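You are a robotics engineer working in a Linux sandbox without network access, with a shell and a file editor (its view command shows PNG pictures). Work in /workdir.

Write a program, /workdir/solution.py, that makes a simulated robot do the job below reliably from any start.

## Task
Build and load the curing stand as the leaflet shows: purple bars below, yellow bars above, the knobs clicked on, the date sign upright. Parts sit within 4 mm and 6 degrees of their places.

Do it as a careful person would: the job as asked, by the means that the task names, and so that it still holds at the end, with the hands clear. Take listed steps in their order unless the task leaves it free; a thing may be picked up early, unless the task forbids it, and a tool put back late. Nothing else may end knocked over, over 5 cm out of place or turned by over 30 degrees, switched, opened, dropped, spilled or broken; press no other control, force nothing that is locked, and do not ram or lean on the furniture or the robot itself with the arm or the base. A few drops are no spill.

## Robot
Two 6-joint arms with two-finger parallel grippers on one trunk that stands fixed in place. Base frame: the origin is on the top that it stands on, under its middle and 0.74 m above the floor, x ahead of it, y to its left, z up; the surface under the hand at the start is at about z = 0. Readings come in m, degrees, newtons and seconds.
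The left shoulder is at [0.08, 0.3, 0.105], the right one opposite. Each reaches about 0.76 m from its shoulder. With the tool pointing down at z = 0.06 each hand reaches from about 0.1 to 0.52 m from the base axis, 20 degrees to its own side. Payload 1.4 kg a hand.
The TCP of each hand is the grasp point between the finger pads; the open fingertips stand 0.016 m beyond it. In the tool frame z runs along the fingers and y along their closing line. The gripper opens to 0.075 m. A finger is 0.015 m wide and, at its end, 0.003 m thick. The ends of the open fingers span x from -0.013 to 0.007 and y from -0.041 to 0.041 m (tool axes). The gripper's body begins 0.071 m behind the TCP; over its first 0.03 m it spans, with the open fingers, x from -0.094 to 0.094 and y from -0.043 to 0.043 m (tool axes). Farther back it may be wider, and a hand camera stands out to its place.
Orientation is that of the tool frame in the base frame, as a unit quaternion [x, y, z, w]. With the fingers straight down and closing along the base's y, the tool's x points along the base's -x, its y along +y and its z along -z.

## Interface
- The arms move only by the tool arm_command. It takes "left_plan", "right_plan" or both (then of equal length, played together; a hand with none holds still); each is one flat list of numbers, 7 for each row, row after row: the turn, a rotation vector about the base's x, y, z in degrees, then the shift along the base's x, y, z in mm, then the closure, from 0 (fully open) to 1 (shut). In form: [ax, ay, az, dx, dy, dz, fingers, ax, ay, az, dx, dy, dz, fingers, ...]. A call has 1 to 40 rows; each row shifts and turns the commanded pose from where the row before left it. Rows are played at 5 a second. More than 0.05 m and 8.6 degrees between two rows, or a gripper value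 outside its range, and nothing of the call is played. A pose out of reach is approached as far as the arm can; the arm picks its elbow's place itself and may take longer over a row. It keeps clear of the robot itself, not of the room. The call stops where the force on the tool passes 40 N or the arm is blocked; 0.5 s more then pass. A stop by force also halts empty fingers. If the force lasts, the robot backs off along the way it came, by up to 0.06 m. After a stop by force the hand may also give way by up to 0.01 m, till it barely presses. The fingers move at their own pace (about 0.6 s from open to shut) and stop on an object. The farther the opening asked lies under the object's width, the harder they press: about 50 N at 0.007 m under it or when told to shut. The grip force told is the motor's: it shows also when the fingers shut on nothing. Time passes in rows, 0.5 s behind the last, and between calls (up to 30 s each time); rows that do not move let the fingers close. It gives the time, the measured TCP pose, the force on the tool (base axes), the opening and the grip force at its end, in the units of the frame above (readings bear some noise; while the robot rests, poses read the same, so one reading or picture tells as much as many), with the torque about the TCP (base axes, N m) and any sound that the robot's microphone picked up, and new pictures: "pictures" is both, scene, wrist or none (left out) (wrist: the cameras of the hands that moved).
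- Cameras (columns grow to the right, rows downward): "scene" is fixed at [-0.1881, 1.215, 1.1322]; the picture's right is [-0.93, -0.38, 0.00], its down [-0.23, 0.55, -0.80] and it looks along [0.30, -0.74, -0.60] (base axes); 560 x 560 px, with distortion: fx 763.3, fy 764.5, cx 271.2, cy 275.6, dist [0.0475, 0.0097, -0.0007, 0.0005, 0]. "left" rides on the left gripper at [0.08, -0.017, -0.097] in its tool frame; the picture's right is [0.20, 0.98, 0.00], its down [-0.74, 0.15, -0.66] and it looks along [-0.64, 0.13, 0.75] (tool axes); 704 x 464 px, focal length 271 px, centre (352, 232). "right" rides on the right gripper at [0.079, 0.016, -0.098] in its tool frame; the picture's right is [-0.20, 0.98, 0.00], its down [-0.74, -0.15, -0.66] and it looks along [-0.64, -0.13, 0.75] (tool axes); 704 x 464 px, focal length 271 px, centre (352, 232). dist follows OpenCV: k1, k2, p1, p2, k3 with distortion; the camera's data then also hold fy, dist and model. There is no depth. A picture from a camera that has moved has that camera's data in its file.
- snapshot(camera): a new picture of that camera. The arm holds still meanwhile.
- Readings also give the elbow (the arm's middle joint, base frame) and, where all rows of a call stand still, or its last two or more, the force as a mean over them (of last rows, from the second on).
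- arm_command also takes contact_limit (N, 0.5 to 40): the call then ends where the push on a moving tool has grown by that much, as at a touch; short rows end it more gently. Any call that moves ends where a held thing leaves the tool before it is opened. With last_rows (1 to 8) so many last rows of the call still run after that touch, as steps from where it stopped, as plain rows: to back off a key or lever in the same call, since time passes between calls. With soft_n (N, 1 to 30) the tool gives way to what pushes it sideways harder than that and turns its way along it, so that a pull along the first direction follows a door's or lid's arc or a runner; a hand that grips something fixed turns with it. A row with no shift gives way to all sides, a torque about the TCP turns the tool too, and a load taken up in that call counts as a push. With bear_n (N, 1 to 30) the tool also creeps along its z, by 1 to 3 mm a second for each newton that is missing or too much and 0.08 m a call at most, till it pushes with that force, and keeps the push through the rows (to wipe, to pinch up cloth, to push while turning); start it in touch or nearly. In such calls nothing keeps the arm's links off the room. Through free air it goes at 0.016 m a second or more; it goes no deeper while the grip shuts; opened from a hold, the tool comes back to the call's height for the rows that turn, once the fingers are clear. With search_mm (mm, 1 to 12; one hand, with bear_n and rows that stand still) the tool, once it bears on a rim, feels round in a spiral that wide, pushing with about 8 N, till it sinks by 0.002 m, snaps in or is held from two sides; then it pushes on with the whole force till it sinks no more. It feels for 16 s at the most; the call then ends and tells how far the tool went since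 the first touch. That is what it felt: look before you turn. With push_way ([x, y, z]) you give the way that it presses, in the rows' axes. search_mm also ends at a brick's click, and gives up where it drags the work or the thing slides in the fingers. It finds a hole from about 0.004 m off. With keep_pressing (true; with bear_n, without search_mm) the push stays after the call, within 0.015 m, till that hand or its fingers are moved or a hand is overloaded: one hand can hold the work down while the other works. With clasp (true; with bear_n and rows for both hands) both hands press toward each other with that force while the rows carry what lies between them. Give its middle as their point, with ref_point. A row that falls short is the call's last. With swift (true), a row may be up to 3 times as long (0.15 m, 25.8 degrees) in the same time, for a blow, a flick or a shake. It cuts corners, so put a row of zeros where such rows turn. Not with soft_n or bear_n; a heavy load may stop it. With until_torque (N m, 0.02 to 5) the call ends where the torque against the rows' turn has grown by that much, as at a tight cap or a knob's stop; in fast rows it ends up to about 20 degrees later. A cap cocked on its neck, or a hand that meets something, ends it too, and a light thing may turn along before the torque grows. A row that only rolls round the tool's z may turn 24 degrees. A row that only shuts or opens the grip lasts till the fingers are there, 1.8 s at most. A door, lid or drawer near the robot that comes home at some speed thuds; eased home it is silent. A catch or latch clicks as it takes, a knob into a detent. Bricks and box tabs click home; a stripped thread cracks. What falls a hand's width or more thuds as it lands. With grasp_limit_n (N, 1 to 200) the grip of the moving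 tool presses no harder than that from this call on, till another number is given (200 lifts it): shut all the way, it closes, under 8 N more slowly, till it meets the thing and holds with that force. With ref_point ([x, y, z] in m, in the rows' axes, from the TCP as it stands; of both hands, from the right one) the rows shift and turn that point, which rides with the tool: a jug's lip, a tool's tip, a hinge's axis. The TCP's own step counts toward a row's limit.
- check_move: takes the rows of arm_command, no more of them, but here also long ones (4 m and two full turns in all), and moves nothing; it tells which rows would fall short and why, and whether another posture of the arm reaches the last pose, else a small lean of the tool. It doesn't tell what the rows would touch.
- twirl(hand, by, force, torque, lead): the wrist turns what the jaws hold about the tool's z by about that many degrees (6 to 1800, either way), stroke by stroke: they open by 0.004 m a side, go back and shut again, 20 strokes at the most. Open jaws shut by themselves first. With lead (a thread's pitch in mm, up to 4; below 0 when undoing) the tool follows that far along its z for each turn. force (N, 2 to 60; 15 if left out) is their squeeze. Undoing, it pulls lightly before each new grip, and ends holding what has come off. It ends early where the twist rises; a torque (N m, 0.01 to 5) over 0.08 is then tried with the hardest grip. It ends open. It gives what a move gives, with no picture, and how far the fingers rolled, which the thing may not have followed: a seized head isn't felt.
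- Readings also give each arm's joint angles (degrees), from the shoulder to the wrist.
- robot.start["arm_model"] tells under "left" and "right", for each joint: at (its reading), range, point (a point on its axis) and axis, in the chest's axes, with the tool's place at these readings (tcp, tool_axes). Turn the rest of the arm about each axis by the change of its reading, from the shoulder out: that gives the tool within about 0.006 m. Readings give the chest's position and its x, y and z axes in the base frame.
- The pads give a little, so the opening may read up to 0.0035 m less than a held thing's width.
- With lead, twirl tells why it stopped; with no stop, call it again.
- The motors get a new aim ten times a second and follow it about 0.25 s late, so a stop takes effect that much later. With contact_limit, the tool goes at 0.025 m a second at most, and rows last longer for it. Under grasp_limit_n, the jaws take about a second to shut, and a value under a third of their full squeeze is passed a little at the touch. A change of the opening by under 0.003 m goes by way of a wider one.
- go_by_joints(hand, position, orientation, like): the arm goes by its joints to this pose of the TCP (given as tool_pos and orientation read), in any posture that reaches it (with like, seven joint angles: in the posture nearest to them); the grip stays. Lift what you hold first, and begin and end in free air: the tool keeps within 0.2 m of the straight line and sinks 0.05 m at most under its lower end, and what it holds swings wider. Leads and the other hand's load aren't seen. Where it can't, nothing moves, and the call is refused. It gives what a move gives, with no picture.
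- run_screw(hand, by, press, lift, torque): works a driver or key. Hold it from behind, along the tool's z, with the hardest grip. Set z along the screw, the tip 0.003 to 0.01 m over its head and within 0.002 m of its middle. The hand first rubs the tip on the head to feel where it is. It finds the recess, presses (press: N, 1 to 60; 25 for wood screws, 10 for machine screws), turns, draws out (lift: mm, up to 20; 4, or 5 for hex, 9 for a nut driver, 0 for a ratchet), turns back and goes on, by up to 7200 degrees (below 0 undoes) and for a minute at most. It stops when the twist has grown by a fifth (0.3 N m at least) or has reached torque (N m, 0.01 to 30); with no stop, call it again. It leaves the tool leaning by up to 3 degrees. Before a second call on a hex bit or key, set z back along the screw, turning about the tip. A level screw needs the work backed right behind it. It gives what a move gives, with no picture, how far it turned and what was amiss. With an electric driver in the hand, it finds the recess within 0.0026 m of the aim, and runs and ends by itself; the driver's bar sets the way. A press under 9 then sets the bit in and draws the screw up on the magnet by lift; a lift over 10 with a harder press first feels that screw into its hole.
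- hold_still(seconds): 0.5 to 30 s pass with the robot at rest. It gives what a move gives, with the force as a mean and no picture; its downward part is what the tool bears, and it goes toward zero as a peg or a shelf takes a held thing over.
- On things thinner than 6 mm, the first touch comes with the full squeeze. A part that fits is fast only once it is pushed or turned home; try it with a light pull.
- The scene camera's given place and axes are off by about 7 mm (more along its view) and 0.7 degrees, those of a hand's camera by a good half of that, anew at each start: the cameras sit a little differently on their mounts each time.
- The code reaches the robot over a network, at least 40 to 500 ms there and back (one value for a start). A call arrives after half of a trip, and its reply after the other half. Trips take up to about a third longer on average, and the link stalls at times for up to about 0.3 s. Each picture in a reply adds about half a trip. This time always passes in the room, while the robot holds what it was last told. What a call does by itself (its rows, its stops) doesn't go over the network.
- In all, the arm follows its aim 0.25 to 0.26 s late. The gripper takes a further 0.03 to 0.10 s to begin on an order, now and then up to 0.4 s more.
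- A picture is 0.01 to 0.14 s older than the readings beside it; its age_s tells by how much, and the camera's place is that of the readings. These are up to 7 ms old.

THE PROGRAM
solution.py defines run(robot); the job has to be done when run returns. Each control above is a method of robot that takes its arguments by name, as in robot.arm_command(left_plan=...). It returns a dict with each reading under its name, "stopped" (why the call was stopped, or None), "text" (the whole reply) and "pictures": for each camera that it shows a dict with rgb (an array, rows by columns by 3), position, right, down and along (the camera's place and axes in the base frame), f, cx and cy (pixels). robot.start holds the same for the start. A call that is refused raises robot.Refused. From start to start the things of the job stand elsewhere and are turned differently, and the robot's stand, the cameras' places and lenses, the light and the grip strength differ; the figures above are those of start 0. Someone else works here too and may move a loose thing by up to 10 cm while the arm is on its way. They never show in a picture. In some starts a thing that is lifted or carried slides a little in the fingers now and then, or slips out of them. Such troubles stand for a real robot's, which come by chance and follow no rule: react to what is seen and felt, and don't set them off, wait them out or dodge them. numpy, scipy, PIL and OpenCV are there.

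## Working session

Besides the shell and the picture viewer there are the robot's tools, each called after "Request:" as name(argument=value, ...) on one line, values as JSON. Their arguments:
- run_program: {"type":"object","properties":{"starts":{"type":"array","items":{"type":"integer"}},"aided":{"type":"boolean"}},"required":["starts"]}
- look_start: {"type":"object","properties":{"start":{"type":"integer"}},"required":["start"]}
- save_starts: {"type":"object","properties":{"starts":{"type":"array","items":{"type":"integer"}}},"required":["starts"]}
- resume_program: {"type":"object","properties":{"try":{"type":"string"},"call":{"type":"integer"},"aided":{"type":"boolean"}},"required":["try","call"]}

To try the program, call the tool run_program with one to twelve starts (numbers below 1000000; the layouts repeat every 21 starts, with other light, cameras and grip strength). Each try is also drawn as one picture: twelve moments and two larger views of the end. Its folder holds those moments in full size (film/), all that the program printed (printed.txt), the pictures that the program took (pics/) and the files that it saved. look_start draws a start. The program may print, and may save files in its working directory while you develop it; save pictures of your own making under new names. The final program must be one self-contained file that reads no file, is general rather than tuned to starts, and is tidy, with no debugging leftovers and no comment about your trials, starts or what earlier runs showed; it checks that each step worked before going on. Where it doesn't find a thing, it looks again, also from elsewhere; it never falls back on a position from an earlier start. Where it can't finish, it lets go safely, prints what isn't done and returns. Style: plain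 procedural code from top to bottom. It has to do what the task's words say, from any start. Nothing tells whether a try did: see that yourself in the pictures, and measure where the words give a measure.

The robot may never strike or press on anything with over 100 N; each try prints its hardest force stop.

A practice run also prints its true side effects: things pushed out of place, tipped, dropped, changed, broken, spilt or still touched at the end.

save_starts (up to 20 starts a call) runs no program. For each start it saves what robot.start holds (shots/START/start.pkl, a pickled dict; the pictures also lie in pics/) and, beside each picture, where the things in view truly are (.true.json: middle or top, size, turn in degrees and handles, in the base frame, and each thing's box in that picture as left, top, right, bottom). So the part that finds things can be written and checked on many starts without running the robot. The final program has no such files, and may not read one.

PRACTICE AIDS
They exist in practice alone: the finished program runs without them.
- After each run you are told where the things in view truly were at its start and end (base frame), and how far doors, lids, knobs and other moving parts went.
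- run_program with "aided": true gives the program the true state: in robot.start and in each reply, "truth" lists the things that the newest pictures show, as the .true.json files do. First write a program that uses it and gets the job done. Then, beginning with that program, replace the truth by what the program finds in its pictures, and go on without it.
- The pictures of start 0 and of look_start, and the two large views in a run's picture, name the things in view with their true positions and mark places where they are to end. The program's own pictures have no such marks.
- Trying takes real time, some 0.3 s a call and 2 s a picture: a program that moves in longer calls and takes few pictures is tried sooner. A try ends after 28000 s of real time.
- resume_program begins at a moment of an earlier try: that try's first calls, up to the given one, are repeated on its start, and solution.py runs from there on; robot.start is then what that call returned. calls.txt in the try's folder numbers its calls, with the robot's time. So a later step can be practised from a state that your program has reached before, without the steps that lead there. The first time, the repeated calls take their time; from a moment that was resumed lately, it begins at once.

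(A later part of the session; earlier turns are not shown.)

```bash
cd /workdir/src; cat s9_*.py
```

```text
from s8_survey import *


# ---------------------------------------------------------------- taking and placing

# How widely each try feels round for the seat, and how far it sinks in each row.
SEARCHES = np.array([(2, 0.55), (3, 0.4), (4, 0.4), (3, 0.3), (5, 0.3), (4, 0.3)]) / 1000


def see_stand(view, kind):
    """Fits the part of the stand that the next parts go on, and moves all that is built along with it."""
    anchor = the(kind)
    posts = [thing for thing in with_riders(anchor) if thing["kind"] == "post"]
    riders = [("post", inv(anchor["T"]) @ post["T"]) for post in posts]
    seen = refit_along([view], dict(anchor, riders=riders), spread(0.08, 0.3, 1.5, 0.6), without(anchor, *posts))
    dbg('  stand', kind, '%.2f %d' % (seen['match'], seen['shown']), step_between(anchor['T'], seen['T'])[3:] * 1e3, np.degrees(step_between(anchor['T'], seen['T'])[:3]), 'doubt', seen['doubt'][3:] * 1e3)
    if seen["match"] > 0.5:
        move_along(the("base"), seen["T"] @ inv(anchor["T"]))
    elif seen["shown"] > 80:
        raise RuntimeError("the stand is not where it was")


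def holds(hand, width):
    return -0.0045 < ARMS[hand]["width"] - width < 0.002 and ARMS[hand]["width"] > 0.001


def fit_load(view, thing, others, down):
    """A fitted copy of the held thing. All is in the tool's frame, where it can only have slid or turned between the pads."""
    kind, held = thing["kind"], dict(thing, T=thing["taken"])
    sigma = np.r_[np.radians([0.4, 2.5, 0.4]), 0.0012, 0.0005, 0.0012]
    fit([view], held, sigma * ([0.5, 0.08, 0.5, 1, 1, 0.25] if kind == "knob" else 1), others)
    if kind in ("knob", "sign"):  # they are held so near their top that a slide would lose them
        return held
    steps = list(np.outer([0.005, 0.01, 0.015], down))
    if held["match"] < 0.8 and kind in BARS:  # it may have been pushed along just before the grip
        steps += list(np.outer(np.arange(-0.04, 0.041, 0.005), thing["taken"][:3, X]))
    best, best_score = held, held["match"]
    for step in steps:
        seen = dict(thing, T=shift(*step) @ thing["taken"])
        match = fit([view], seen, sigma, others) * min(1, seen["shown"] / (held["shown"] + 1))
        if (score := match - 0.03 - min(8 * np.linalg.norm(step), 0.12)) > best_score:
            best, best_score = seen, score
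    return best


def see_load(view, thing):
    """Notes how the held thing sits in the hand; gives how far it has newly slid down."""
    if not holds(view["hand"], thing["width"]):
        raise RuntimeError(f"the {thing['kind']} part has slipped")
    back = inv(view["tool"])
    others, down = [dict(other, T=back @ other["T"]) for other in without(thing)], -back[:3, Z] * [1, 0, 1]
    held = fit_load(dict(view, tool=np.eye(4), C=back @ view["C"]), thing, others, down)
    slid = (held["T"] - thing["taken"])[:3, 3] @ down
    dbg('  load', '%.2f %d' % (held['match'], held['shown']), step_between(thing['taken'], held['T'])[3:] * 1e3, np.degrees(step_between(thing['taken'], held['T'])[:3]), 'doubt', held['doubt'][3:] * 1e3, truth(dict(thing, T=view['tool'] @ held['T'])))
    if held["match"] > 0.35:
        thing["grip"] = held["T"]
    thing["T"] = view["tool"] @ thing["grip"]
    if held["match"] < SURE or slid < 0.003:
        return 0
    thing["taken"] = held["T"]
    return slid


def see_target(view, thing):
    """A fitted copy of the thing that is to be taken; a fallen knob is tried in all the ways that it can rest."""
    resting = spread(0.15, 2, 3, 0.4)
    sigma = spread(2, 2, 3, 1.5) if thing.get("tumbled") else resting
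    tries = [(refit if thing["kind"] in ("knob", "post") else refit_along)([view], thing, sigma, without(thing))]
    if thing["kind"] == "knob" and thing.get("tumbled"):
        spot = shift(*(thing["T"] @ [0, 0, 0.011, 1])[:2], 0)
        poses = [spot, *(spot @ turn(Z, np.arange(0, 360, 20)) @ RESTS["knob"][1])]
        tries += [refit([view], dict(thing, T=T, tumbled=False), resting, without(thing)) for T in poses]
    dbg('  tries', ' '.join('%.2f' % t['match'] for t in tries)) if len(tries) > 1 else None
    return max(tries, key=lambda seen: seen["match"] + 0.03 * (seen is tries[0]))


def take(robot, move):
    """Looks at the thing from close by, grips it and lifts it. False if it has to be planned for anew."""
    hand, thing, tool = move["hand"], move["thing"], move["take"]
    kind = PARTS[thing["kind"]]
    width = kind["widths"][move["grip"]]
    travel(robot, hand, joints_of(hand, backed(tool, kind["rise"])), widest_opening(hand, tool, width))
    seen = see_target(look(robot, hand), thing)
    step = step_between(thing["T"], seen["T"])
    dbg('  target', 'open %.0f' % (ARMS[hand]['opening'] * 1e3), '%.2f %d' % (seen['match'], seen['shown']), step[3:] * 1e3, np.degrees(step[:3]), 'doubt', seen['doubt'][3:] * 1e3, truth(seen))
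    far = np.linalg.norm(step[3:]) > 0.008 or np.linalg.norm(step[:3]) > np.radians(8)
    if seen["match"] < SURE or (far and "on" in thing):
        if "on" not in thing:
            lose(thing)
        raise RuntimeError(f"the {thing['kind']} part is not where it was")
    tool = seen["T"] @ inv(thing["T"]) @ tool
    thing.update(seen)
    if far:
        return False
    slide(robot, hand, backed(tool, 0.004))
    if settle(robot, hand, tool, 0.0012) > 0.005:
        raise RuntimeError(f"the hand does not get round the {thing['kind']} part")
    set_jaws(robot, hand, 0)
    dbg('  shut', ARMS[hand]['width'], step_between(tool, tool_now(hand))[3:] * 1e3)
    if not holds(hand, width):
        raise RuntimeError(f"the grip on the {thing['kind']} part has failed")
    grip = shift(*(inv(tool_now(hand)) @ tool)[:3, 3] * [1, 0, 1]) @ inv(kind["grips"][move["grip"]])
    thing.update(grip=grip, taken=grip, width=width, home=(tool_now(hand) @ grip, thing.pop("on", None)))
    ARMS[hand]["load"] = thing
    ease(robot, hand, backed(tool, kind["entry"] + 0.008))
    slide(robot, hand, backed(tool, kind["rise"]))
    return True


def line_up(robot, hand, anchor, seat):
    """Looks at the load and the stand, and gives the tool's pose at which the load is in its seat."""
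    thing, view = ARMS[hand]["load"], look(robot, hand)
    see_load(view, thing)
    if anchor:
        see_stand(view, anchor)
    seat = the(anchor)["T"] @ seat if anchor else seat
    dbg('  miss', step_between(thing['T'], seat)[3:] * 1e3, np.degrees(step_between(thing['T'], seat)[:3]))
    return seat @ inv(thing["grip"])


def snapped(hand):
    return ARMS[hand]["heard"].rfind("snap") > ARMS[hand]["heard"].rfind("pop")


def open_jaws(robot, hand, by):
    relax(robot, hand)
    set_jaws(robot, hand, min(ARMS[hand]["width"] + by, OPEN))


def click_on(robot, hand, goal):
    """Presses the knob harder and harder until it snaps on and stays on when the jaws open."""
    for force in (3, 8, 13):
        ease(robot, hand, goal, 0.0015, 0.001 * (force < 5), force)
        if snapped(hand):
            open_jaws(robot, hand, 0.008)
            if snapped(hand):
                return True
            set_jaws(robot, hand, 0)
        elif tool_now(hand)[Z, 3] - goal[Z, 3] > 0.006:
            break
    return False


def sinks_in(robot, hand, goal, depth):
    """Pushes the load home lightly; False if it stays above its seat by more than it has slid in the fingers."""
    if tool_now(hand)[Z, 3] - goal[Z, 3] < max(depth - 0.002, 0.0035):
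        ease(robot, hand, goal, 0.0015, 0.001 * (depth > 0), 3)
    height = tool_now(hand)[Z, 3] - goal[Z, 3]
    return height < (0.0035 if depth else 0.012) or height - see_load(look(robot, hand), ARMS[hand]["load"]) < 0.0035


def seat_load(robot, hand, seat, depth, anchor=None):
    """Carries the load over its seat (a pose on the anchor, or on the table), and feels it in by that depth."""
    thing = ARMS[hand]["load"]
    rise = PARTS[thing["kind"]]["rise"]
    travel(robot, hand, joints_of(hand, up((the(anchor)["T"] @ seat if anchor else seat) @ inv(thing["grip"]), rise)), load=thing)
    for circle, pace in SEARCHES:
        goal = line_up(robot, hand, anchor, seat)
        slide(robot, hand, up(goal, depth + 0.008))
        settle(robot, hand, up(goal, depth + 0.005))
        goal = line_up(robot, hand, anchor, seat)
        if (np.abs(step_between(tool_now(hand), up(goal, depth + 0.005))[3:]) > [0.0008, 0.0008, 0.003]).any():
            settle(robot, hand, up(goal, depth + 0.005))
        ARMS[hand]["heard"] = ""
        ease(robot, hand, up(goal, max(depth - 0.0075, -0.001)), pace, circle * (depth > 0))
        if click_on(robot, hand, goal) if thing["kind"] == "knob" and anchor else sinks_in(robot, hand, goal, depth):
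            return
        relax(robot, hand)
        back_out(robot, hand)
    raise RuntimeError(f"the {thing['kind']} part does not go in")


def let_go(robot, hand):
    """Opens the jaws a little and draws the hand back."""
    ARMS[hand].update(load=None, droop=np.zeros(6))
    if ARMS[hand]["opening"] == 0:
        open_jaws(robot, hand, 0.015)
    back_out(robot, hand)


def leave_upright(robot, hand, guide):
    """Takes the jaws off the sign's top edge, and looks whether it stays upright."""
    sign = the("sign")
    set_jaws(robot, hand, 0.018)
    ease(robot, hand, up(guide, 0.025))
    seen = refit([look(robot, hand)], sign, spread(3, 0.5, 0.5, 0.7), without(sign))
    dbg('  upright', '%.2f %d' % (seen['match'], seen['shown']), (inv(sign['T']) @ seen['T'])[:3, 3] * 1e3, np.degrees(step_between(np.eye(4), inv(sign['T']) @ seen['T'])[:3]), truth(seen))
    sign["leaning"] = abs(seen["T"][Z, Y]) > np.sin(np.radians(3.5))


def stand_upright(robot, hand):
    """Lets the sign drop to the slot's floor between half-open jaws, and guides its top edge upright with them."""
    rating, tools = rate_guides(hand)
    steps = np.array([step_between(tool_now(hand), tool) for tool in tools.reshape(-1, 4, 4)])
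    guide = tools.reshape(-1, 4, 4)[np.argmax(rating.ravel() - 20 * (np.abs(steps) > spread(7, 7, 14, 14)).any(1))]
    dbg('  guide', step_between(tool_now(hand), guide)[3:] * 1e3, np.degrees(step_between(tool_now(hand), guide)[:3]))
    relax(robot, hand)
    set_jaws(robot, hand, 0.0075)
    ease(robot, hand, guide, 0.001)
    leave_upright(robot, hand, guide)


def straighten(robot, move):
    """Brings the jaws down round the top edge of the leaning sign, and shuts them until it is upright."""
    hand, sign = move["hand"], move["thing"]
    sign["guided"] = sign.get("guided", 0) + 1
    guide = inv(sign["T"]) @ move["put"]
    travel(robot, hand, joints_of(hand, up(move["put"], PARTS["guide"]["rise"])), 0.018)
    see_stand(look(robot, hand), "base")
    guide = sign["T"] @ guide
    ease(robot, hand, guide)
    settle(robot, hand, guide, 0.0012)
    set_jaws(robot, hand, 0.0075)
    leave_upright(robot, hand, guide)
    back_out(robot, hand)


def check_place(view, thing):
    """Looks whether a placed part sits well. One that two views in a row show out of its place counts as loose again."""
    see_stand(view, "deck" if thing["kind"] == "deck" else PARTS[thing["kind"]]["anchor"])
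    seen = refit([view], thing, spread(2, 1.5, 1.5, 1.5), without(thing))
    match = fit([view], dict(thing), spread(0.3, 0.7, 0.7, 0.5), without(thing))
    dbg('  check', thing['kind'], '%.2f vs %.2f %d' % (match, seen['match'], seen['shown']), step_between(thing['T'], seen['T'])[3:] * 1e3, np.degrees(step_between(thing['T'], seen['T'])[:3]), 'doubt', seen['doubt'][3:] * 1e3, truth(thing))
    wrong = max(match, seen["match"]) < 0.35 or (seen["match"] > match + 0.12 and not sits_in(seen, thing["place"]))
    wrong = wrong and seen["shown"] > 15 and thing.get("faults", 0) < 2
    if wrong and thing["suspect"]:
        del thing["place"], thing["on"]
        thing.update(T=seen["T"], tumbled=True, faults=thing.get("faults", 0) + 1)
        raise RuntimeError(f"the {thing['kind']} part is not in its place")
    thing["leaning"] |= thing["kind"] == "sign" and seen["match"] > match + 0.08 and abs(seen["T"][Z, Y]) > np.sin(np.radians(5))
    thing.update(suspect=wrong, due=wrong or (thing["leaning"] and thing.get("guided", 0) < 6))


def due(kind):
    """The placed parts of that kind that are still to be looked at from the side."""
    return [thing for thing in THINGS if thing["kind"] == kind and "place" in thing and thing.get("due")]


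def side_view(things):
    """The hand and the joint angles from which the heights of these things show best."""
    yaw, pitch, roll, distance, above = RANDOM.uniform([0, 105, 0, 0.15, 10], [360, 160, 360, 0.32, 30], (10000, 5)).T
    middle = np.mean([thing["T"][:3, 3] for thing in things], 0)
    cameras = shift(*middle) @ turn(Z, yaw) @ turn(Y, pitch) @ shift(0, 0, -distance) @ turn(Z, roll) @ turn(X, -above)
    options = []
    for hand, arm in ARMS.items():
        postures = joints_of(hand, cameras[cameras[:, Z, Z] < -0.25] @ inv(arm["mount"]))
        postures = np.vstack([postures[room(hand, postures) > 10][:600], true_joints(hand, PARKED)])
        for q in postures[clearance(hand, postures, 0, obstacles(hand)) > 0.03][:80]:
            view, doubt = dict(arm["view"], read=read_joints(hand, q), width=0), 0
            place_view(view)
            for thing in things:
                J = np.vstack([np.diag(1 / spread(9, 9, 9, 9))] + [edges["J"] for _, edges in edges_in([view], thing, THINGS)])
                doubt += np.linalg.inv(J.T @ J)[5, 5] ** 0.5
            options.append((doubt, hand, q))
    return min(options, key=lambda option: option[0])[1:]


def inspect(robot, things):
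    """Looks at placed parts from the side."""
    hand, q = side_view(things)
    park(robot, "left" if hand == "right" else "right")
    travel(robot, hand, q, 0)
    view = look(robot, hand)
    for thing in things:
        check_place(view, thing)


def choose_move(robot, kind, chance):
    """Plans the next move for a part of that kind, and makes sure that the arm can go through with it."""
    for _ in range(40):
        move = plan_guide(chance) if kind == "guide" else plan_move(kind, chance)
        hand, way = move["hand"], PARTS[move["way"]]
        dbg(kind, hand, 'grip', move['grip'], 'place', move['place'], '%.1f' % move['rating'], move['thing']['T'][:3, 3], move['way'])
        park(robot, "left" if hand == "right" else "right")
        width, load = way["widths"][move["grip"]], None
        openings = width, width
        if move["way"] in SHAPES:
            load = dict(kind=kind, grip=inv(way["grips"][move["grip"]]))
            openings = widest_opening(hand, move["take"], width), min(width + 0.014, OPEN)
        ends = joints_of(hand, np.array([backed(move["take"], way["rise"]), up(move["put"], way["rise"])]))
        strikes = 2 * [tool for tool, opening in zip((move["take"], move["put"]), openings) if not in_reach(robot, hand, tool, opening)]
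        if load and not strikes and find_path(hand, *ends, width, obstacles(hand, move["thing"]), load) is None:
            strikes = [move["take"], move["put"]]
        if not strikes:
            return move
        STRUCK[hand] += [joints_of(hand, tool) for tool in strikes]
    raise RuntimeError(f"no hand gets to a {kind} part and its place")


def nudge(robot, move):
    """Pushes a part along the table with the shut fingers; it then has to be found anew."""
    hand, thing, rise = move["hand"], move["thing"], PARTS["nudge"]["rise"]
    travel(robot, hand, joints_of(hand, up(move["take"], rise)), 0)
    seen = see_target(look(robot, hand), thing)
    step = step_between(thing["T"], seen["T"])[3:] * [1, 1, 0]
    dbg('  nudge', '%.2f %d' % (seen['match'], seen['shown']), step * 1e3, (move['put'] - move['take'])[:3, 3] * 1e3, truth(seen))
    if seen["match"] > SURE - 0.1 or seen["shown"] < 15:
        start, end = shift(*step) @ move["take"], shift(*step) @ move["put"]
        slide(robot, hand, up(start, 0.015))
        settle(robot, hand, up(start, 0.012))
        ease(robot, hand, start)
        ease(robot, hand, end, 0.003)
        slide(robot, hand, up(moved(end, 0.2 * step_between(end, start)), rise))
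    lose(thing)


def carry_out(robot, move):
    """Takes one part and sets it in its place, or on a spot of the table."""
    hand, thing = move["hand"], move["thing"]
    kind = PARTS[thing["kind"]]
    seat = move["put"] @ inv(kind["grips"][move["grip"]])
    if move["place"] is not None:
        seat = inv(the(kind["anchor"])["T"]) @ seat
    if thing["kind"] == "deck" and move["place"] is not None:  # once in the hand, it hides the posts
        travel(robot, hand, joints_of(hand, up(move["put"], kind["rise"])))
        see_stand(look(robot, hand), "base")
    if not take(robot, move):
        return
    if move["place"] is None:
        seat_load(robot, hand, seat, 0)
        thing.update(T=shift(*seat[:2, 3], 0) if thing["kind"] == "knob" and seat[Z, Z] > 0.5 else seat, tumbled=False, shifted=True)
        let_go(robot, hand)
        return
    seat_load(robot, hand, seat, kind["entry"] - kind["releases"][move["grip"], Z, 3], kind["anchor"])
    count_placed(thing, move["place"])
    if thing["kind"] == "sign":
        stand_upright(robot, hand)
    let_go(robot, hand)
    if thing["due"]:
        check_place(look(robot, hand), thing)
        thing["due"] |= thing["kind"] in (*BARS, "sign")  # their height does not show from above


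def put_back(robot, hand):
    """Sets the load down where it was taken; if that has failed before, on whatever lies under it."""
    thing = ARMS[hand]["load"]
    home, carrier = thing.pop("home", (None, None))
    relax(robot, hand)
    if home is None:
        take_stock(robot.arm_command(**{hand + "_plan": [0, 0, 0, 0, 0, -10, 1] * 35}, contact_limit=8), hand)
        thing.update(T=tool_now(hand) @ thing["grip"], tumbled=True)
        ARMS[hand]["hover"] = tool_now(hand)[Z, 3] + 0.04
        return
    back_out(robot, hand)
    seat_load(robot, hand, home, PARTS[thing["kind"]]["entry"] if carrier else 0)
    thing.update(T=home, **({"on": carrier} if carrier else {}))


def clear_hands(robot):
    """Puts back what a hand still holds, notes what it has lost, and parks both hands."""
    for hand, arm in ARMS.items():
        thing = arm["load"]
        if thing and "place" not in thing and holds(hand, thing["width"]):
            put_back(robot, hand)
        elif thing and "place" not in thing:
            thing["T"] = tool_now(hand) @ thing["grip"]
            lose(thing)
        if not is_parked(hand):
            let_go(robot, hand)
            park(robot, hand)


def go_on(robot):
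    troubles, in_doubt = 0, any(map(missing, WANTED))
    for _ in range(100):
        kind, move = next((kind for kind in STEPS if free_places(kind) or due(kind)), None), None
        if kind is None or troubles > 7:
            break
        checkpoint()
        try:
            if in_doubt:
                clear_hands(robot)
                look_again(robot)
                in_doubt = False
                continue
            base = the("base")
            if len(with_riders(base)) == 1 and "shifted" not in base and troubles < 3 and room_for_sign(base["T"]) < 4:
                kind = "base"
            elif any(thing["leaning"] and thing.get("guided", 0) < 6 for thing in due(kind)):
                kind = "guide"
            elif not free_places(kind):
                inspect(robot, due(kind))
                continue
            move = choose_move(robot, kind, 1 if kind == "guide" else min(troubles, 3))
            in_doubt = move["way"] == "nudge"
            {"nudge": nudge, "guide": straighten}.get(move["way"], carry_out)(robot, move)
            troubles = 0 if "place" in move["thing"] else troubles
        except (RuntimeError, robot.Refused) as trouble:
            print("Trouble:", trouble)
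            troubles, in_doubt = troubles + (1 if move else 2), True
            if move:
                STRUCK[move["hand"]] += [joints_of(move["hand"], move["put" if ARMS[move["hand"]]["load"] else "take"])]
    checkpoint()
    for _ in range(4):
        try:
            clear_hands(robot)
            break
        except (RuntimeError, robot.Refused) as trouble:
            print("Trouble:", trouble)
    left = [f"{len(free_places(kind))} x {kind}" for kind in STEPS if free_places(kind)]
    left += ["the sign upright" for thing in THINGS if "place" in thing and thing["leaning"]]
    print("Not done: " + ", ".join(left) if left else "The stand is built and loaded.")


def run(robot):
    raise_hands(robot)
    survey(robot)
    go_on(robot)
```

```bash
cd /workdir/src; cat s7_*.py s8_*.py
```

```text
from s6_plan import *


# ---------------------------------------------------------------- moving

STIFFNESS = np.radians([80, 80, 80, 10, 10, 10])  # N m for each degree between a joint and its aim
# Friction holds each joint short of its aim; a dying wobble of the aim lets the joints settle on it.
SWAY = np.array([1, -1, 1, 1, 1, 1])
WOBBLE = np.outer([0.9, -0.9, 0.9, -0.9, 0.8, -0.8, 0.7, -0.7, 0.6, -0.6, 0.5, -0.5, 0.4, -0.4, 0.3, -0.3, 0], SWAY)


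def note(reply):
    for hand, arm in ARMS.items():
        arm.update(read=told_joints(reply, hand), width=reply[hand + "_gripper_width"])
        arm["heard"] = arm.get("heard", "") + str(reply.get("heard") or "")
    return reply


def take_stock(reply, hand):
    """Takes the hand's pose in this reply for its commanded pose."""
    note(reply)
    ARMS[hand].update(command=told_tool(reply, hand), aim=told_joints(reply, hand), droop=np.zeros(6))


def joints_now(hand):
    return true_joints(hand, ARMS[hand]["read"])


def tool_now(hand):
    return tool_of(hand, joints_now(hand))


def row_of(step, opening):
    return [*np.degrees(step[:3]), *(1000 * step[3:]), 1 - opening / OPEN]


def send(robot, hand, aims, opening=None, picture=False):
    """Plays a row for each of these joint readings, with the jaws told to take that opening."""
    arm, aims, rows = ARMS[hand], np.array(aims), []
    if np.isnan(aims).any():
        raise RuntimeError("a pose is out of reach")
    arm.update(aim=aims[-1], opening=arm["opening"] if opening is None else opening)
    stretch = np.minimum(7.2 * np.exp((34.6 - aims[:, 2]) / 9), 10)  # a nearly straight arm falls short
    for pose in tool_of(hand, aims + np.outer(stretch, [0, 0.55, -1, 0.55, 0, 0]), told=True):
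        step, arm["command"] = step_between(arm["command"], pose), pose
        count = 1 + int(max(np.linalg.norm(step[:3]) / np.radians(8), np.linalg.norm(step[3:]) / 0.045))
        rows += [row_of(step / count, arm["opening"])] * count
    for first in range(0, len(rows), 40):
        plan = {hand + "_plan": np.ravel(rows[first:first + 40]).tolist()}
        reply = note(robot.arm_command(**plan, pictures="wrist" if picture else "none"))
        if reply["stopped"] or "out of reach" in reply["text"]:
            take_stock(reply, hand)
            raise RuntimeError(f"the {hand} arm was stopped: {reply['stopped'] or 'a pose is out of reach'}")
    return reply


def paced(hand, path, speed=1.0):
    """Aims along a path of true joint angles, slow at both ends."""
    if np.isnan(path).any():
        raise RuntimeError("a pose is out of reach")
    path = np.vstack([ARMS[hand]["aim"], read_joints(hand, path[1:])])
    tools = tool_of(hand, path, told=True)
    steps = np.array([step_between(A, B) for A, B in zip(tools, tools[1:])])
    cost = np.maximum(np.linalg.norm(steps[:, :3], axis=1) / np.radians(5), np.linalg.norm(steps[:, 3:], axis=1) / 0.028)
    along = np.r_[0, np.cumsum(cost + 1e-6)] / speed
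    marks = along[-1] * (1 - np.cos(np.linspace(0, np.pi, int(1.55 * along[-1]) + 3)[1:])) / 2
    return np.array([np.interp(marks, along, column) for column in path.T]).T


def slide(robot, hand, goal):
    """Moves the tool slowly and straight to the goal."""
    start = tool_now(hand)
    step = step_between(start, goal)
    line = joints_of(hand, np.array([moved(start, share * step) for share in np.linspace(0, 1, 6)]))
    send(robot, hand, paced(hand, line + ARMS[hand]["droop"], 0.4))


def travel(robot, hand, goal, opening=None, load=None):
    """Takes the arm, and the load in its hand, round the things to these true joint angles."""
    if np.isnan(goal).any():
        raise RuntimeError("a pose is out of reach")
    path = find_path(hand, joints_now(hand), goal, max(ARMS[hand]["width"], opening or 0), obstacles(hand, load), load)
    if path is None:
        raise RuntimeError(f"the {hand} arm finds no way")
    ARMS[hand].update(droop=np.zeros(6), hover=0)
    send(robot, hand, paced(hand, path), opening)
    ARMS[hand]["hover"] = tool_of(hand, goal)[Z, 3]


def settle(robot, hand, goal, within=0.0009):
    """Brings the tool onto a goal that is close by, and learns how far the arm droops there."""
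    arm, wanted = ARMS[hand], read_joints(hand, joints_of(hand, goal))
    for _ in range(4):
        send(robot, hand, wanted + arm["droop"] + WOBBLE)
        miss = step_between(tool_now(hand), goal)
        if np.linalg.norm(miss[3:]) < within:
            break
        arm["droop"] = np.clip(arm["droop"] + 0.65 * np.clip(wanted - arm["read"], -1.5, 1.5), -3, 3)
    dbg('  settle', _, miss[3:] * 1e3, np.degrees(miss[:3]), 'droop', arm['droop'], 'q', arm['read'].round())
    return np.linalg.norm(miss[3:])


def ease(robot, hand, goal, pace=0.002, circle=0.0, force=0.0):
    """Goes straight to the goal, wobbling and circling, and there pushes down with that force; gives the height left."""
    start = tool_now(hand)
    step = step_between(start, goal)
    count = 3 + int(np.linalg.norm(step[3:]) / pace)
    rows = np.arange(1, count + 8)
    poses = [moved(start, min(k / count, 1) * step + size * np.r_[0, 0, 5 * np.sin(0.6 * k), np.cos(k), np.sin(k), 0])
             for k, size in zip(rows, circle * ramp(rows, 0, 3) * ramp(rows, count + 4, count))]
    q = joints_of(hand, np.array(poses))
    sink = (goal[Z, 3] - tool_of(hand, q[-1] + 0.01 * np.eye(6))[:, Z, 3]) / np.radians(0.01)
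    aims = read_joints(hand, q) + ARMS[hand]["droop"] + np.outer(ramp(rows, count - 1, count + 5), force * sink / STIFFNESS)
    reply = send(robot, hand, aims + np.outer(0.6 * (-1) ** rows * (rows < rows[-1]), SWAY))
    dbg('  ease', force, circle * 1e3, step_between(goal, tool_now(hand))[3:] * 1e3, np.degrees(step_between(goal, tool_now(hand))[:3]), 'F', np.array(reply[hand + '_ft_force']), reply.get('heard', ''))
    return tool_now(hand)[Z, 3] - goal[Z, 3]


def relax(robot, hand):
    """Takes the push off by aiming at where the arm is."""
    aim, read = ARMS[hand]["aim"], ARMS[hand]["read"]
    send(robot, hand, np.linspace(aim, read, 3 + int(np.abs(aim - read).max() / 3))[1:])


def back_out(robot, hand):
    """Draws the tool back up to the height at which it last hung in free air."""
    height = ARMS[hand]["hover"] - tool_now(hand)[Z, 3]
    if height > 0.008:
        slide(robot, hand, backed(tool_now(hand), height))


def set_jaws(robot, hand, opening):
    send(robot, hand, [ARMS[hand]["aim"]] * 3, opening)


def look(robot, hand):
    ARMS[hand]["view"] = make_view(send(robot, hand, [ARMS[hand]["aim"]], picture=True), hand)
    return ARMS[hand]["view"]


def is_parked(hand):
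    return np.abs(ARMS[hand]["aim"] - PARKED).max() < 3


def park(robot, hand):
    """Takes the arm out of the way. Stops shift the commanded pose unseen, so it is given in full there."""
    if not is_parked(hand):
        travel(robot, hand, true_joints(hand, PARKED))
        pose = ARMS[hand]["command"] = tool_of(hand, PARKED, told=True)
        note(robot.go_by_joints(hand=hand, position=pose[:3, 3].tolist(), like=np.insert(PARKED, 2, 0).tolist(),
                                orientation=Rotation.from_matrix(pose[:3, :3]).as_quat().tolist()))


def in_reach(robot, hand, tool, opening):
    """Asks the robot whether the arm gets to that pose, with some room to spare, without meeting its body."""
    if body_gap(hand, joints_of(hand, tool), OPEN, None) < 0.02:  # the answer holds for the jaws as they stand
        park(robot, hand)
        set_jaws(robot, hand, opening)
    goal = read_joints(hand, joints_of(hand, tool))
    raised = np.r_[goal[0], PARKED[1:5], goal[5]]
    aims = np.vstack([np.linspace(ARMS[hand]["aim"], raised, 8)[1:], np.linspace(raised, goal, 4)[1:], goal + 1.2 * SWAY, goal - 1.2 * SWAY])
    poses = tool_of(hand, aims, told=True)
    rows = [row_of(step_between(A, B), opening) for A, B in zip([ARMS[hand]["command"], *poses], poses)]
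    text = robot.check_move(**{hand + "_plan": np.ravel(rows).tolist()})["text"]
    dbg('  reach', text[:200]) if 'every row' not in text else None
    return not any(f"{len(rows) - k} (row" in text for k in range(3))
from s7_move import *


# ---------------------------------------------------------------- the survey

# Joint readings from which a hand camera overlooks its side of the table, and the jaws' opening for each.
SURVEY = [([-19, -26, 81, 80, 120, -73], OPEN), ([-27, -7, 105, 74, 132, -101], 0), ([-98, -20, 86, 73, 84, 97], 0),
          ([-88, -13, 110, 77, 56, 104], 0), ([-18, -10, 97, 77, 55, 104], 0), ([12, -2, 100, 78, 57, 94], 0),
          ([45, -15, 97, 76, 90, 0], OPEN), ([55, -12, 100, 76, 118, -95], 0)]
LAID_OUT = {"purple": 4, "knob": 4, "full rack": 1, "base": 1, "deck": 1, "yellow": 4, "holder": 1}
WOODEN = 2 * ("full rack", "base", "deck")  # they mimic one another, so one that is missed is sought again
# The table is searched twice, in stages; after each the calibration is refined on what has been found.
SEARCH_STAGES = ([("purple", "knob", "full rack"), WOODEN[1:], ("yellow", "holder")], [("purple", "knob", *WOODEN, "yellow", "holder")])
WANTED = {"base": 1, "purple": 4, "yellow": 4, "knob": 4, "deck": 1, "rack": 1, "post": 4, "holder": 1, "sign": 1}
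LAST_SEEN = {}  # for each kind, where a thing that has gone missing was
# Degrees by which a seated part may be turned about its own axes. A bar with one end on the rim is not seated.
PLAY = {"purple": (5, 2.7, 5), "yellow": (5, 2.7, 5), "post": (5, 5, 11), "deck": (2.5, 1.5, 3), "knob": (5, 5, 11), "sign": (9, 5, 5)}


def swing_to(robot, hand, read, opening=None):
    """Moves high over the table, straight to these joint readings."""
    send(robot, hand, paced(hand, densify(hand, [joints_now(hand), true_joints(hand, np.array(read, float))])), opening)


def raise_hands(robot):
    """Draws both hands straight up from between the things and parks them."""
    for hand, arm in ARMS.items():
        take_stock(robot.start, hand)
        arm.update(opening=OPEN, load=None, hover=0, mount=inv(arm["command"]) @ told_camera(robot.start["pictures"][hand]))
    for hand, arm in ARMS.items():
        start = arm["command"]
        x, y, _ = start[:3, 3] - FOOT[hand][:3, 3]
        outward = turn(Z, np.degrees(np.arctan2(y, x)))
        poses = [shift(*start[:2, 3], z) @ outward @ turn(Y, -lean) @ inv(outward) @ DOWN for z, lean in ((0.15, 6), (0.18, 13), (0.21, 20))]
        send(robot, hand, paced(hand, true_joints(hand, joints_of(hand, np.array([start] + poses), told=True)), 0.6))
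        swing_to(robot, hand, PARKED)


def survey(robot):
    """Looks over the table with both hands, calibrates the arms on the pictures and finds all things."""
    views = []
    for hand in SIDE:
        for read, opening in SURVEY:
            swing_to(robot, hand, read, opening)
            views.append(look(robot, hand))
        swing_to(robot, hand, PARKED, OPEN)
        calibrate_mount(hand, views)
    for view in views:
        place_view(view)
    pairs = calibrate_by_features(views)
    for stages in SEARCH_STAGES:
        known, marks = find(views, "leaflet", 2, [], where=leaflet_line(pairs)), []
        for kinds in stages:
            for kind in kinds:
                if count := LAID_OUT[kind] - sum(thing["kind"] == kind for thing in marks):
                    marks += [thing for thing in find(views, kind, count, known + marks) if thing["match"] > 0.45]
            calibrate_by_things(views, marks, pairs)
            marks = [thing for thing in marks if fit(views, thing, spread(0.01, 2, 4, 0.01), marks) > SURE - 0.1]
    known += [dict(kind="trunk", T=np.eye(4))] + [dict(kind="pedestal", T=arm["foot"]) for arm in ARMS.values()]
    dbg('survey', ' '.join('%s %.2f' % (t['kind'], t['match']) for t in marks))
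    THINGS[:] = known + [single for thing in marks for single in contents(thing)]
    map_table(views)


def missing(kind):
    return WANTED[kind] - sum(thing["kind"] == kind for thing in THINGS)


def with_riders(carrier):
    """The base, rack or holder and the parts that stand in it."""
    return [carrier] + [thing for thing in THINGS if thing.get("on") == carrier["kind"]]


def move_along(carrier, change):
    for thing in with_riders(carrier):
        thing["T"] = change @ thing["T"]


def follow(views, carrier):
    """Fits the base, rack or holder with all that stands in it, and looks round for it if it has been moved."""
    group = with_riders(carrier)
    whole, others = dict(carrier, riders=[(thing["kind"], inv(carrier["T"]) @ thing["T"]) for thing in group[1:]]), without(*group)
    tries = [refit(views, whole, spread(0.01, 1, 3, 0.01), others)]
    if tries[0]["match"] < SURE + 0.1:
        near = np.linalg.norm(GROUND - carrier["T"][:3, 3], axis=-1) < 0.16
        for _, T in likely_poses(views, carrier["kind"], np.eye(4), others, 5, near):
            tries += [refit(views, dict(whole, T=T @ half), spread(0.01, 2, 5, 0.01), others) for half in HALF_TURNS]
    best = max(tries, key=lambda thing: thing["match"] + 0.05 * (thing is tries[0]))
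    dbg('  follow', carrier['kind'], '%.2f %.2f' % (tries[0]['match'], best['match']), step_between(carrier['T'], best['T'])[3:] * 1e3)
    if best["match"] > 0.5:
        move_along(carrier, best["T"] @ inv(carrier["T"]))


def sits_in(thing, place):
    """Whether the part lies within the leaflet's measures of that place; the sign may still lean in its slot."""
    kind = thing["kind"]
    steps = [step_between(same, inv(place_pose(kind, place)) @ thing["T"]) for same in PARTS[kind]["same"]]
    return (np.abs(steps) < np.r_[np.radians(PLAY[kind]), [0.0045] * 3]).all(1).any()


def lose(thing):
    THINGS[:] = without(thing)
    LAST_SEEN[thing["kind"]] = thing["T"][:2, 3]


def rate_find(thing):
    return thing["match"] * thing["shown"] / (thing["shown"] + 25) + 0.3 * thing["score"] - 0.04 * thing.get("tumbled", 0)


def behind_leaflet(thing):
    middle = thing["T"] @ np.r_[SHAPES[thing["kind"]]["middles"].mean(0), 1]
    spots = [inv(leaflet["T"]) @ middle for leaflet in THINGS if leaflet["kind"] == "leaflet"]
    return any(spot[X] > -0.004 and abs(spot[Y]) < 0.21 for spot in spots)


def seated(views, kind):
    """Candidates for a part that has dropped right into a place, or back into its rack or holder."""
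    places = free_places(kind) if not missing(PARTS[kind]["anchor"]) else []
    seats = [dict(kind=kind, T=place_pose(kind, place), tumbled=True) for place in places]
    for carrier in THINGS:
        seats += contents(dict(carrier, kind=carrier["kind"].replace("rack", "full rack")))[1:]
    seats = [seat for seat in seats if seat["kind"] == kind and not any(overlap(seat, thing) for thing in THINGS if thing["kind"] == kind)]
    return [dict(refit(views, seat, spread(0.3, 1, 1, 0.3), THINGS), score=0.6) for seat in seats]


def seek(views, kind):
    """The likeliest thing of that kind besides the known ones, above all near where one went missing; or None."""
    where = np.exp(-((GROUND[..., :2] - LAST_SEEN.get(kind, GROUND[..., :2])) ** 2).sum(-1) / 0.45**2)
    tries = on_table(views, kind, 1, THINGS, 3, where) if kind != "sign" else []
    tries += tumbled(views, kind, THINGS, where) + seated(views, kind) if kind in STEPS else []
    dbg('  seek', kind, ' | '.join('%s%.2f s%.2f n%d %s z%.2f' % ('T' * t.get('tumbled', 0), t['match'], t['score'], t['shown'], (t['T'][:3, 3] * 1e3).round(), t['T'][2, 2]) for t in sorted(tries, key=rate_find)[::-1][:4]))
    best = max((thing for thing in tries if thing["shown"] > 50 and not behind_leaflet(thing)), key=rate_find, default=None)
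    return best if best and best["match"] > {"sign": 0.45}.get(kind, SURE + 0.05 * (kind not in COLOURED)) else None


def count_placed(thing, place):
    """Notes the part as placed. All but a knob, whose click has told enough, are due for a check; the sign may lean."""
    kind = thing["kind"]
    thing.update(T=place_pose(kind, place), place=place, on="base", tumbled=False, suspect=False, due=kind != "knob", leaning=kind == "sign")


def note_place(thing):
    """Counts a loose part that sits in a place as placed; a knob may sit there without having clicked on."""
    kind = thing["kind"]
    for place in free_places(kind) if kind in STEPS and kind != "knob" and not missing(PARTS[kind]["anchor"]) else ():
        if sits_in(thing, place):
            count_placed(thing, place)


def adopt(thing):
    """Adds a thing that was found."""
    dbg('  found', thing["kind"], thing['T'][:3, 3] * 1e3, thing['T'][:3, 2], truth(thing))
    note_place(thing)
    thing["tumbled"] = thing.get("tumbled") or thing["kind"] == "knob"
    THINGS.extend(single for single in contents(thing) if missing(single["kind"]))


def built_in(thing):
    """Whether the part is placed and a later step has begun."""
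    later = STEPS[STEPS.index(thing["kind"]) + 1:]
    return "place" in thing and any("place" in other and other["kind"] in later for other in THINGS)


def recheck(views, thing):
    """Keeps a part that the views bear out, or else takes a clearly better find for it."""
    seen = refit(views, thing, spread(0.3, 1, 1.5, 0.6), without(thing))
    if seen["match"] < (0.35 if thing["kind"] == "sign" else SURE) and seen["shown"] > 30:
        dbg('  doubt', thing['kind'], thing.get('place'), thing['T'][:3, 3] * 1e3, '%.2f %d' % (seen['match'], seen['shown']), step_between(thing['T'], seen['T'])[3:] * 1e3)
        lose(thing)
        found = seek(views, thing["kind"])
        clicked = found and thing["kind"] == "knob" and "place" in thing and overlap(thing, found)
        if found and found["match"] > seen["match"] + 0.2 and not clicked:
            adopt(found)
        elif clicked or seen["match"] > 0.3:
            THINGS.append(thing)
    elif "on" not in thing:
        thing["T"] = seen["T"]
        note_place(thing)


def look_again(robot):
    """Looks over the table from other places, and finds again what is not where it was."""
    views = []
    for hand in SIDE:
        for read, _ in SURVEY:
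            goal = true_joints(hand, read + RANDOM.uniform(-1, 1, 6) * [10, 4, 4, 5, 10, 10])
            if clearance(hand, goal, OPEN, obstacles(hand)) > 0.025:
                travel(robot, hand, goal, 0)
                views.append(look(robot, hand))
        park(robot, hand)
    for kind in WANTED:
        known = [thing for thing in THINGS if thing["kind"] == kind]
        while missing(kind) and (found := seek(views, "full rack" if kind == "rack" and missing("post") == 4 else kind)):
            adopt(found)
        for thing in known:
            if kind not in STEPS:
                follow(views, thing)
            elif not built_in(thing):
                recheck(views, thing)
    map_table(views)
    if missing("base") or missing("deck"):
        raise RuntimeError("the base or the deck is not in sight")
```

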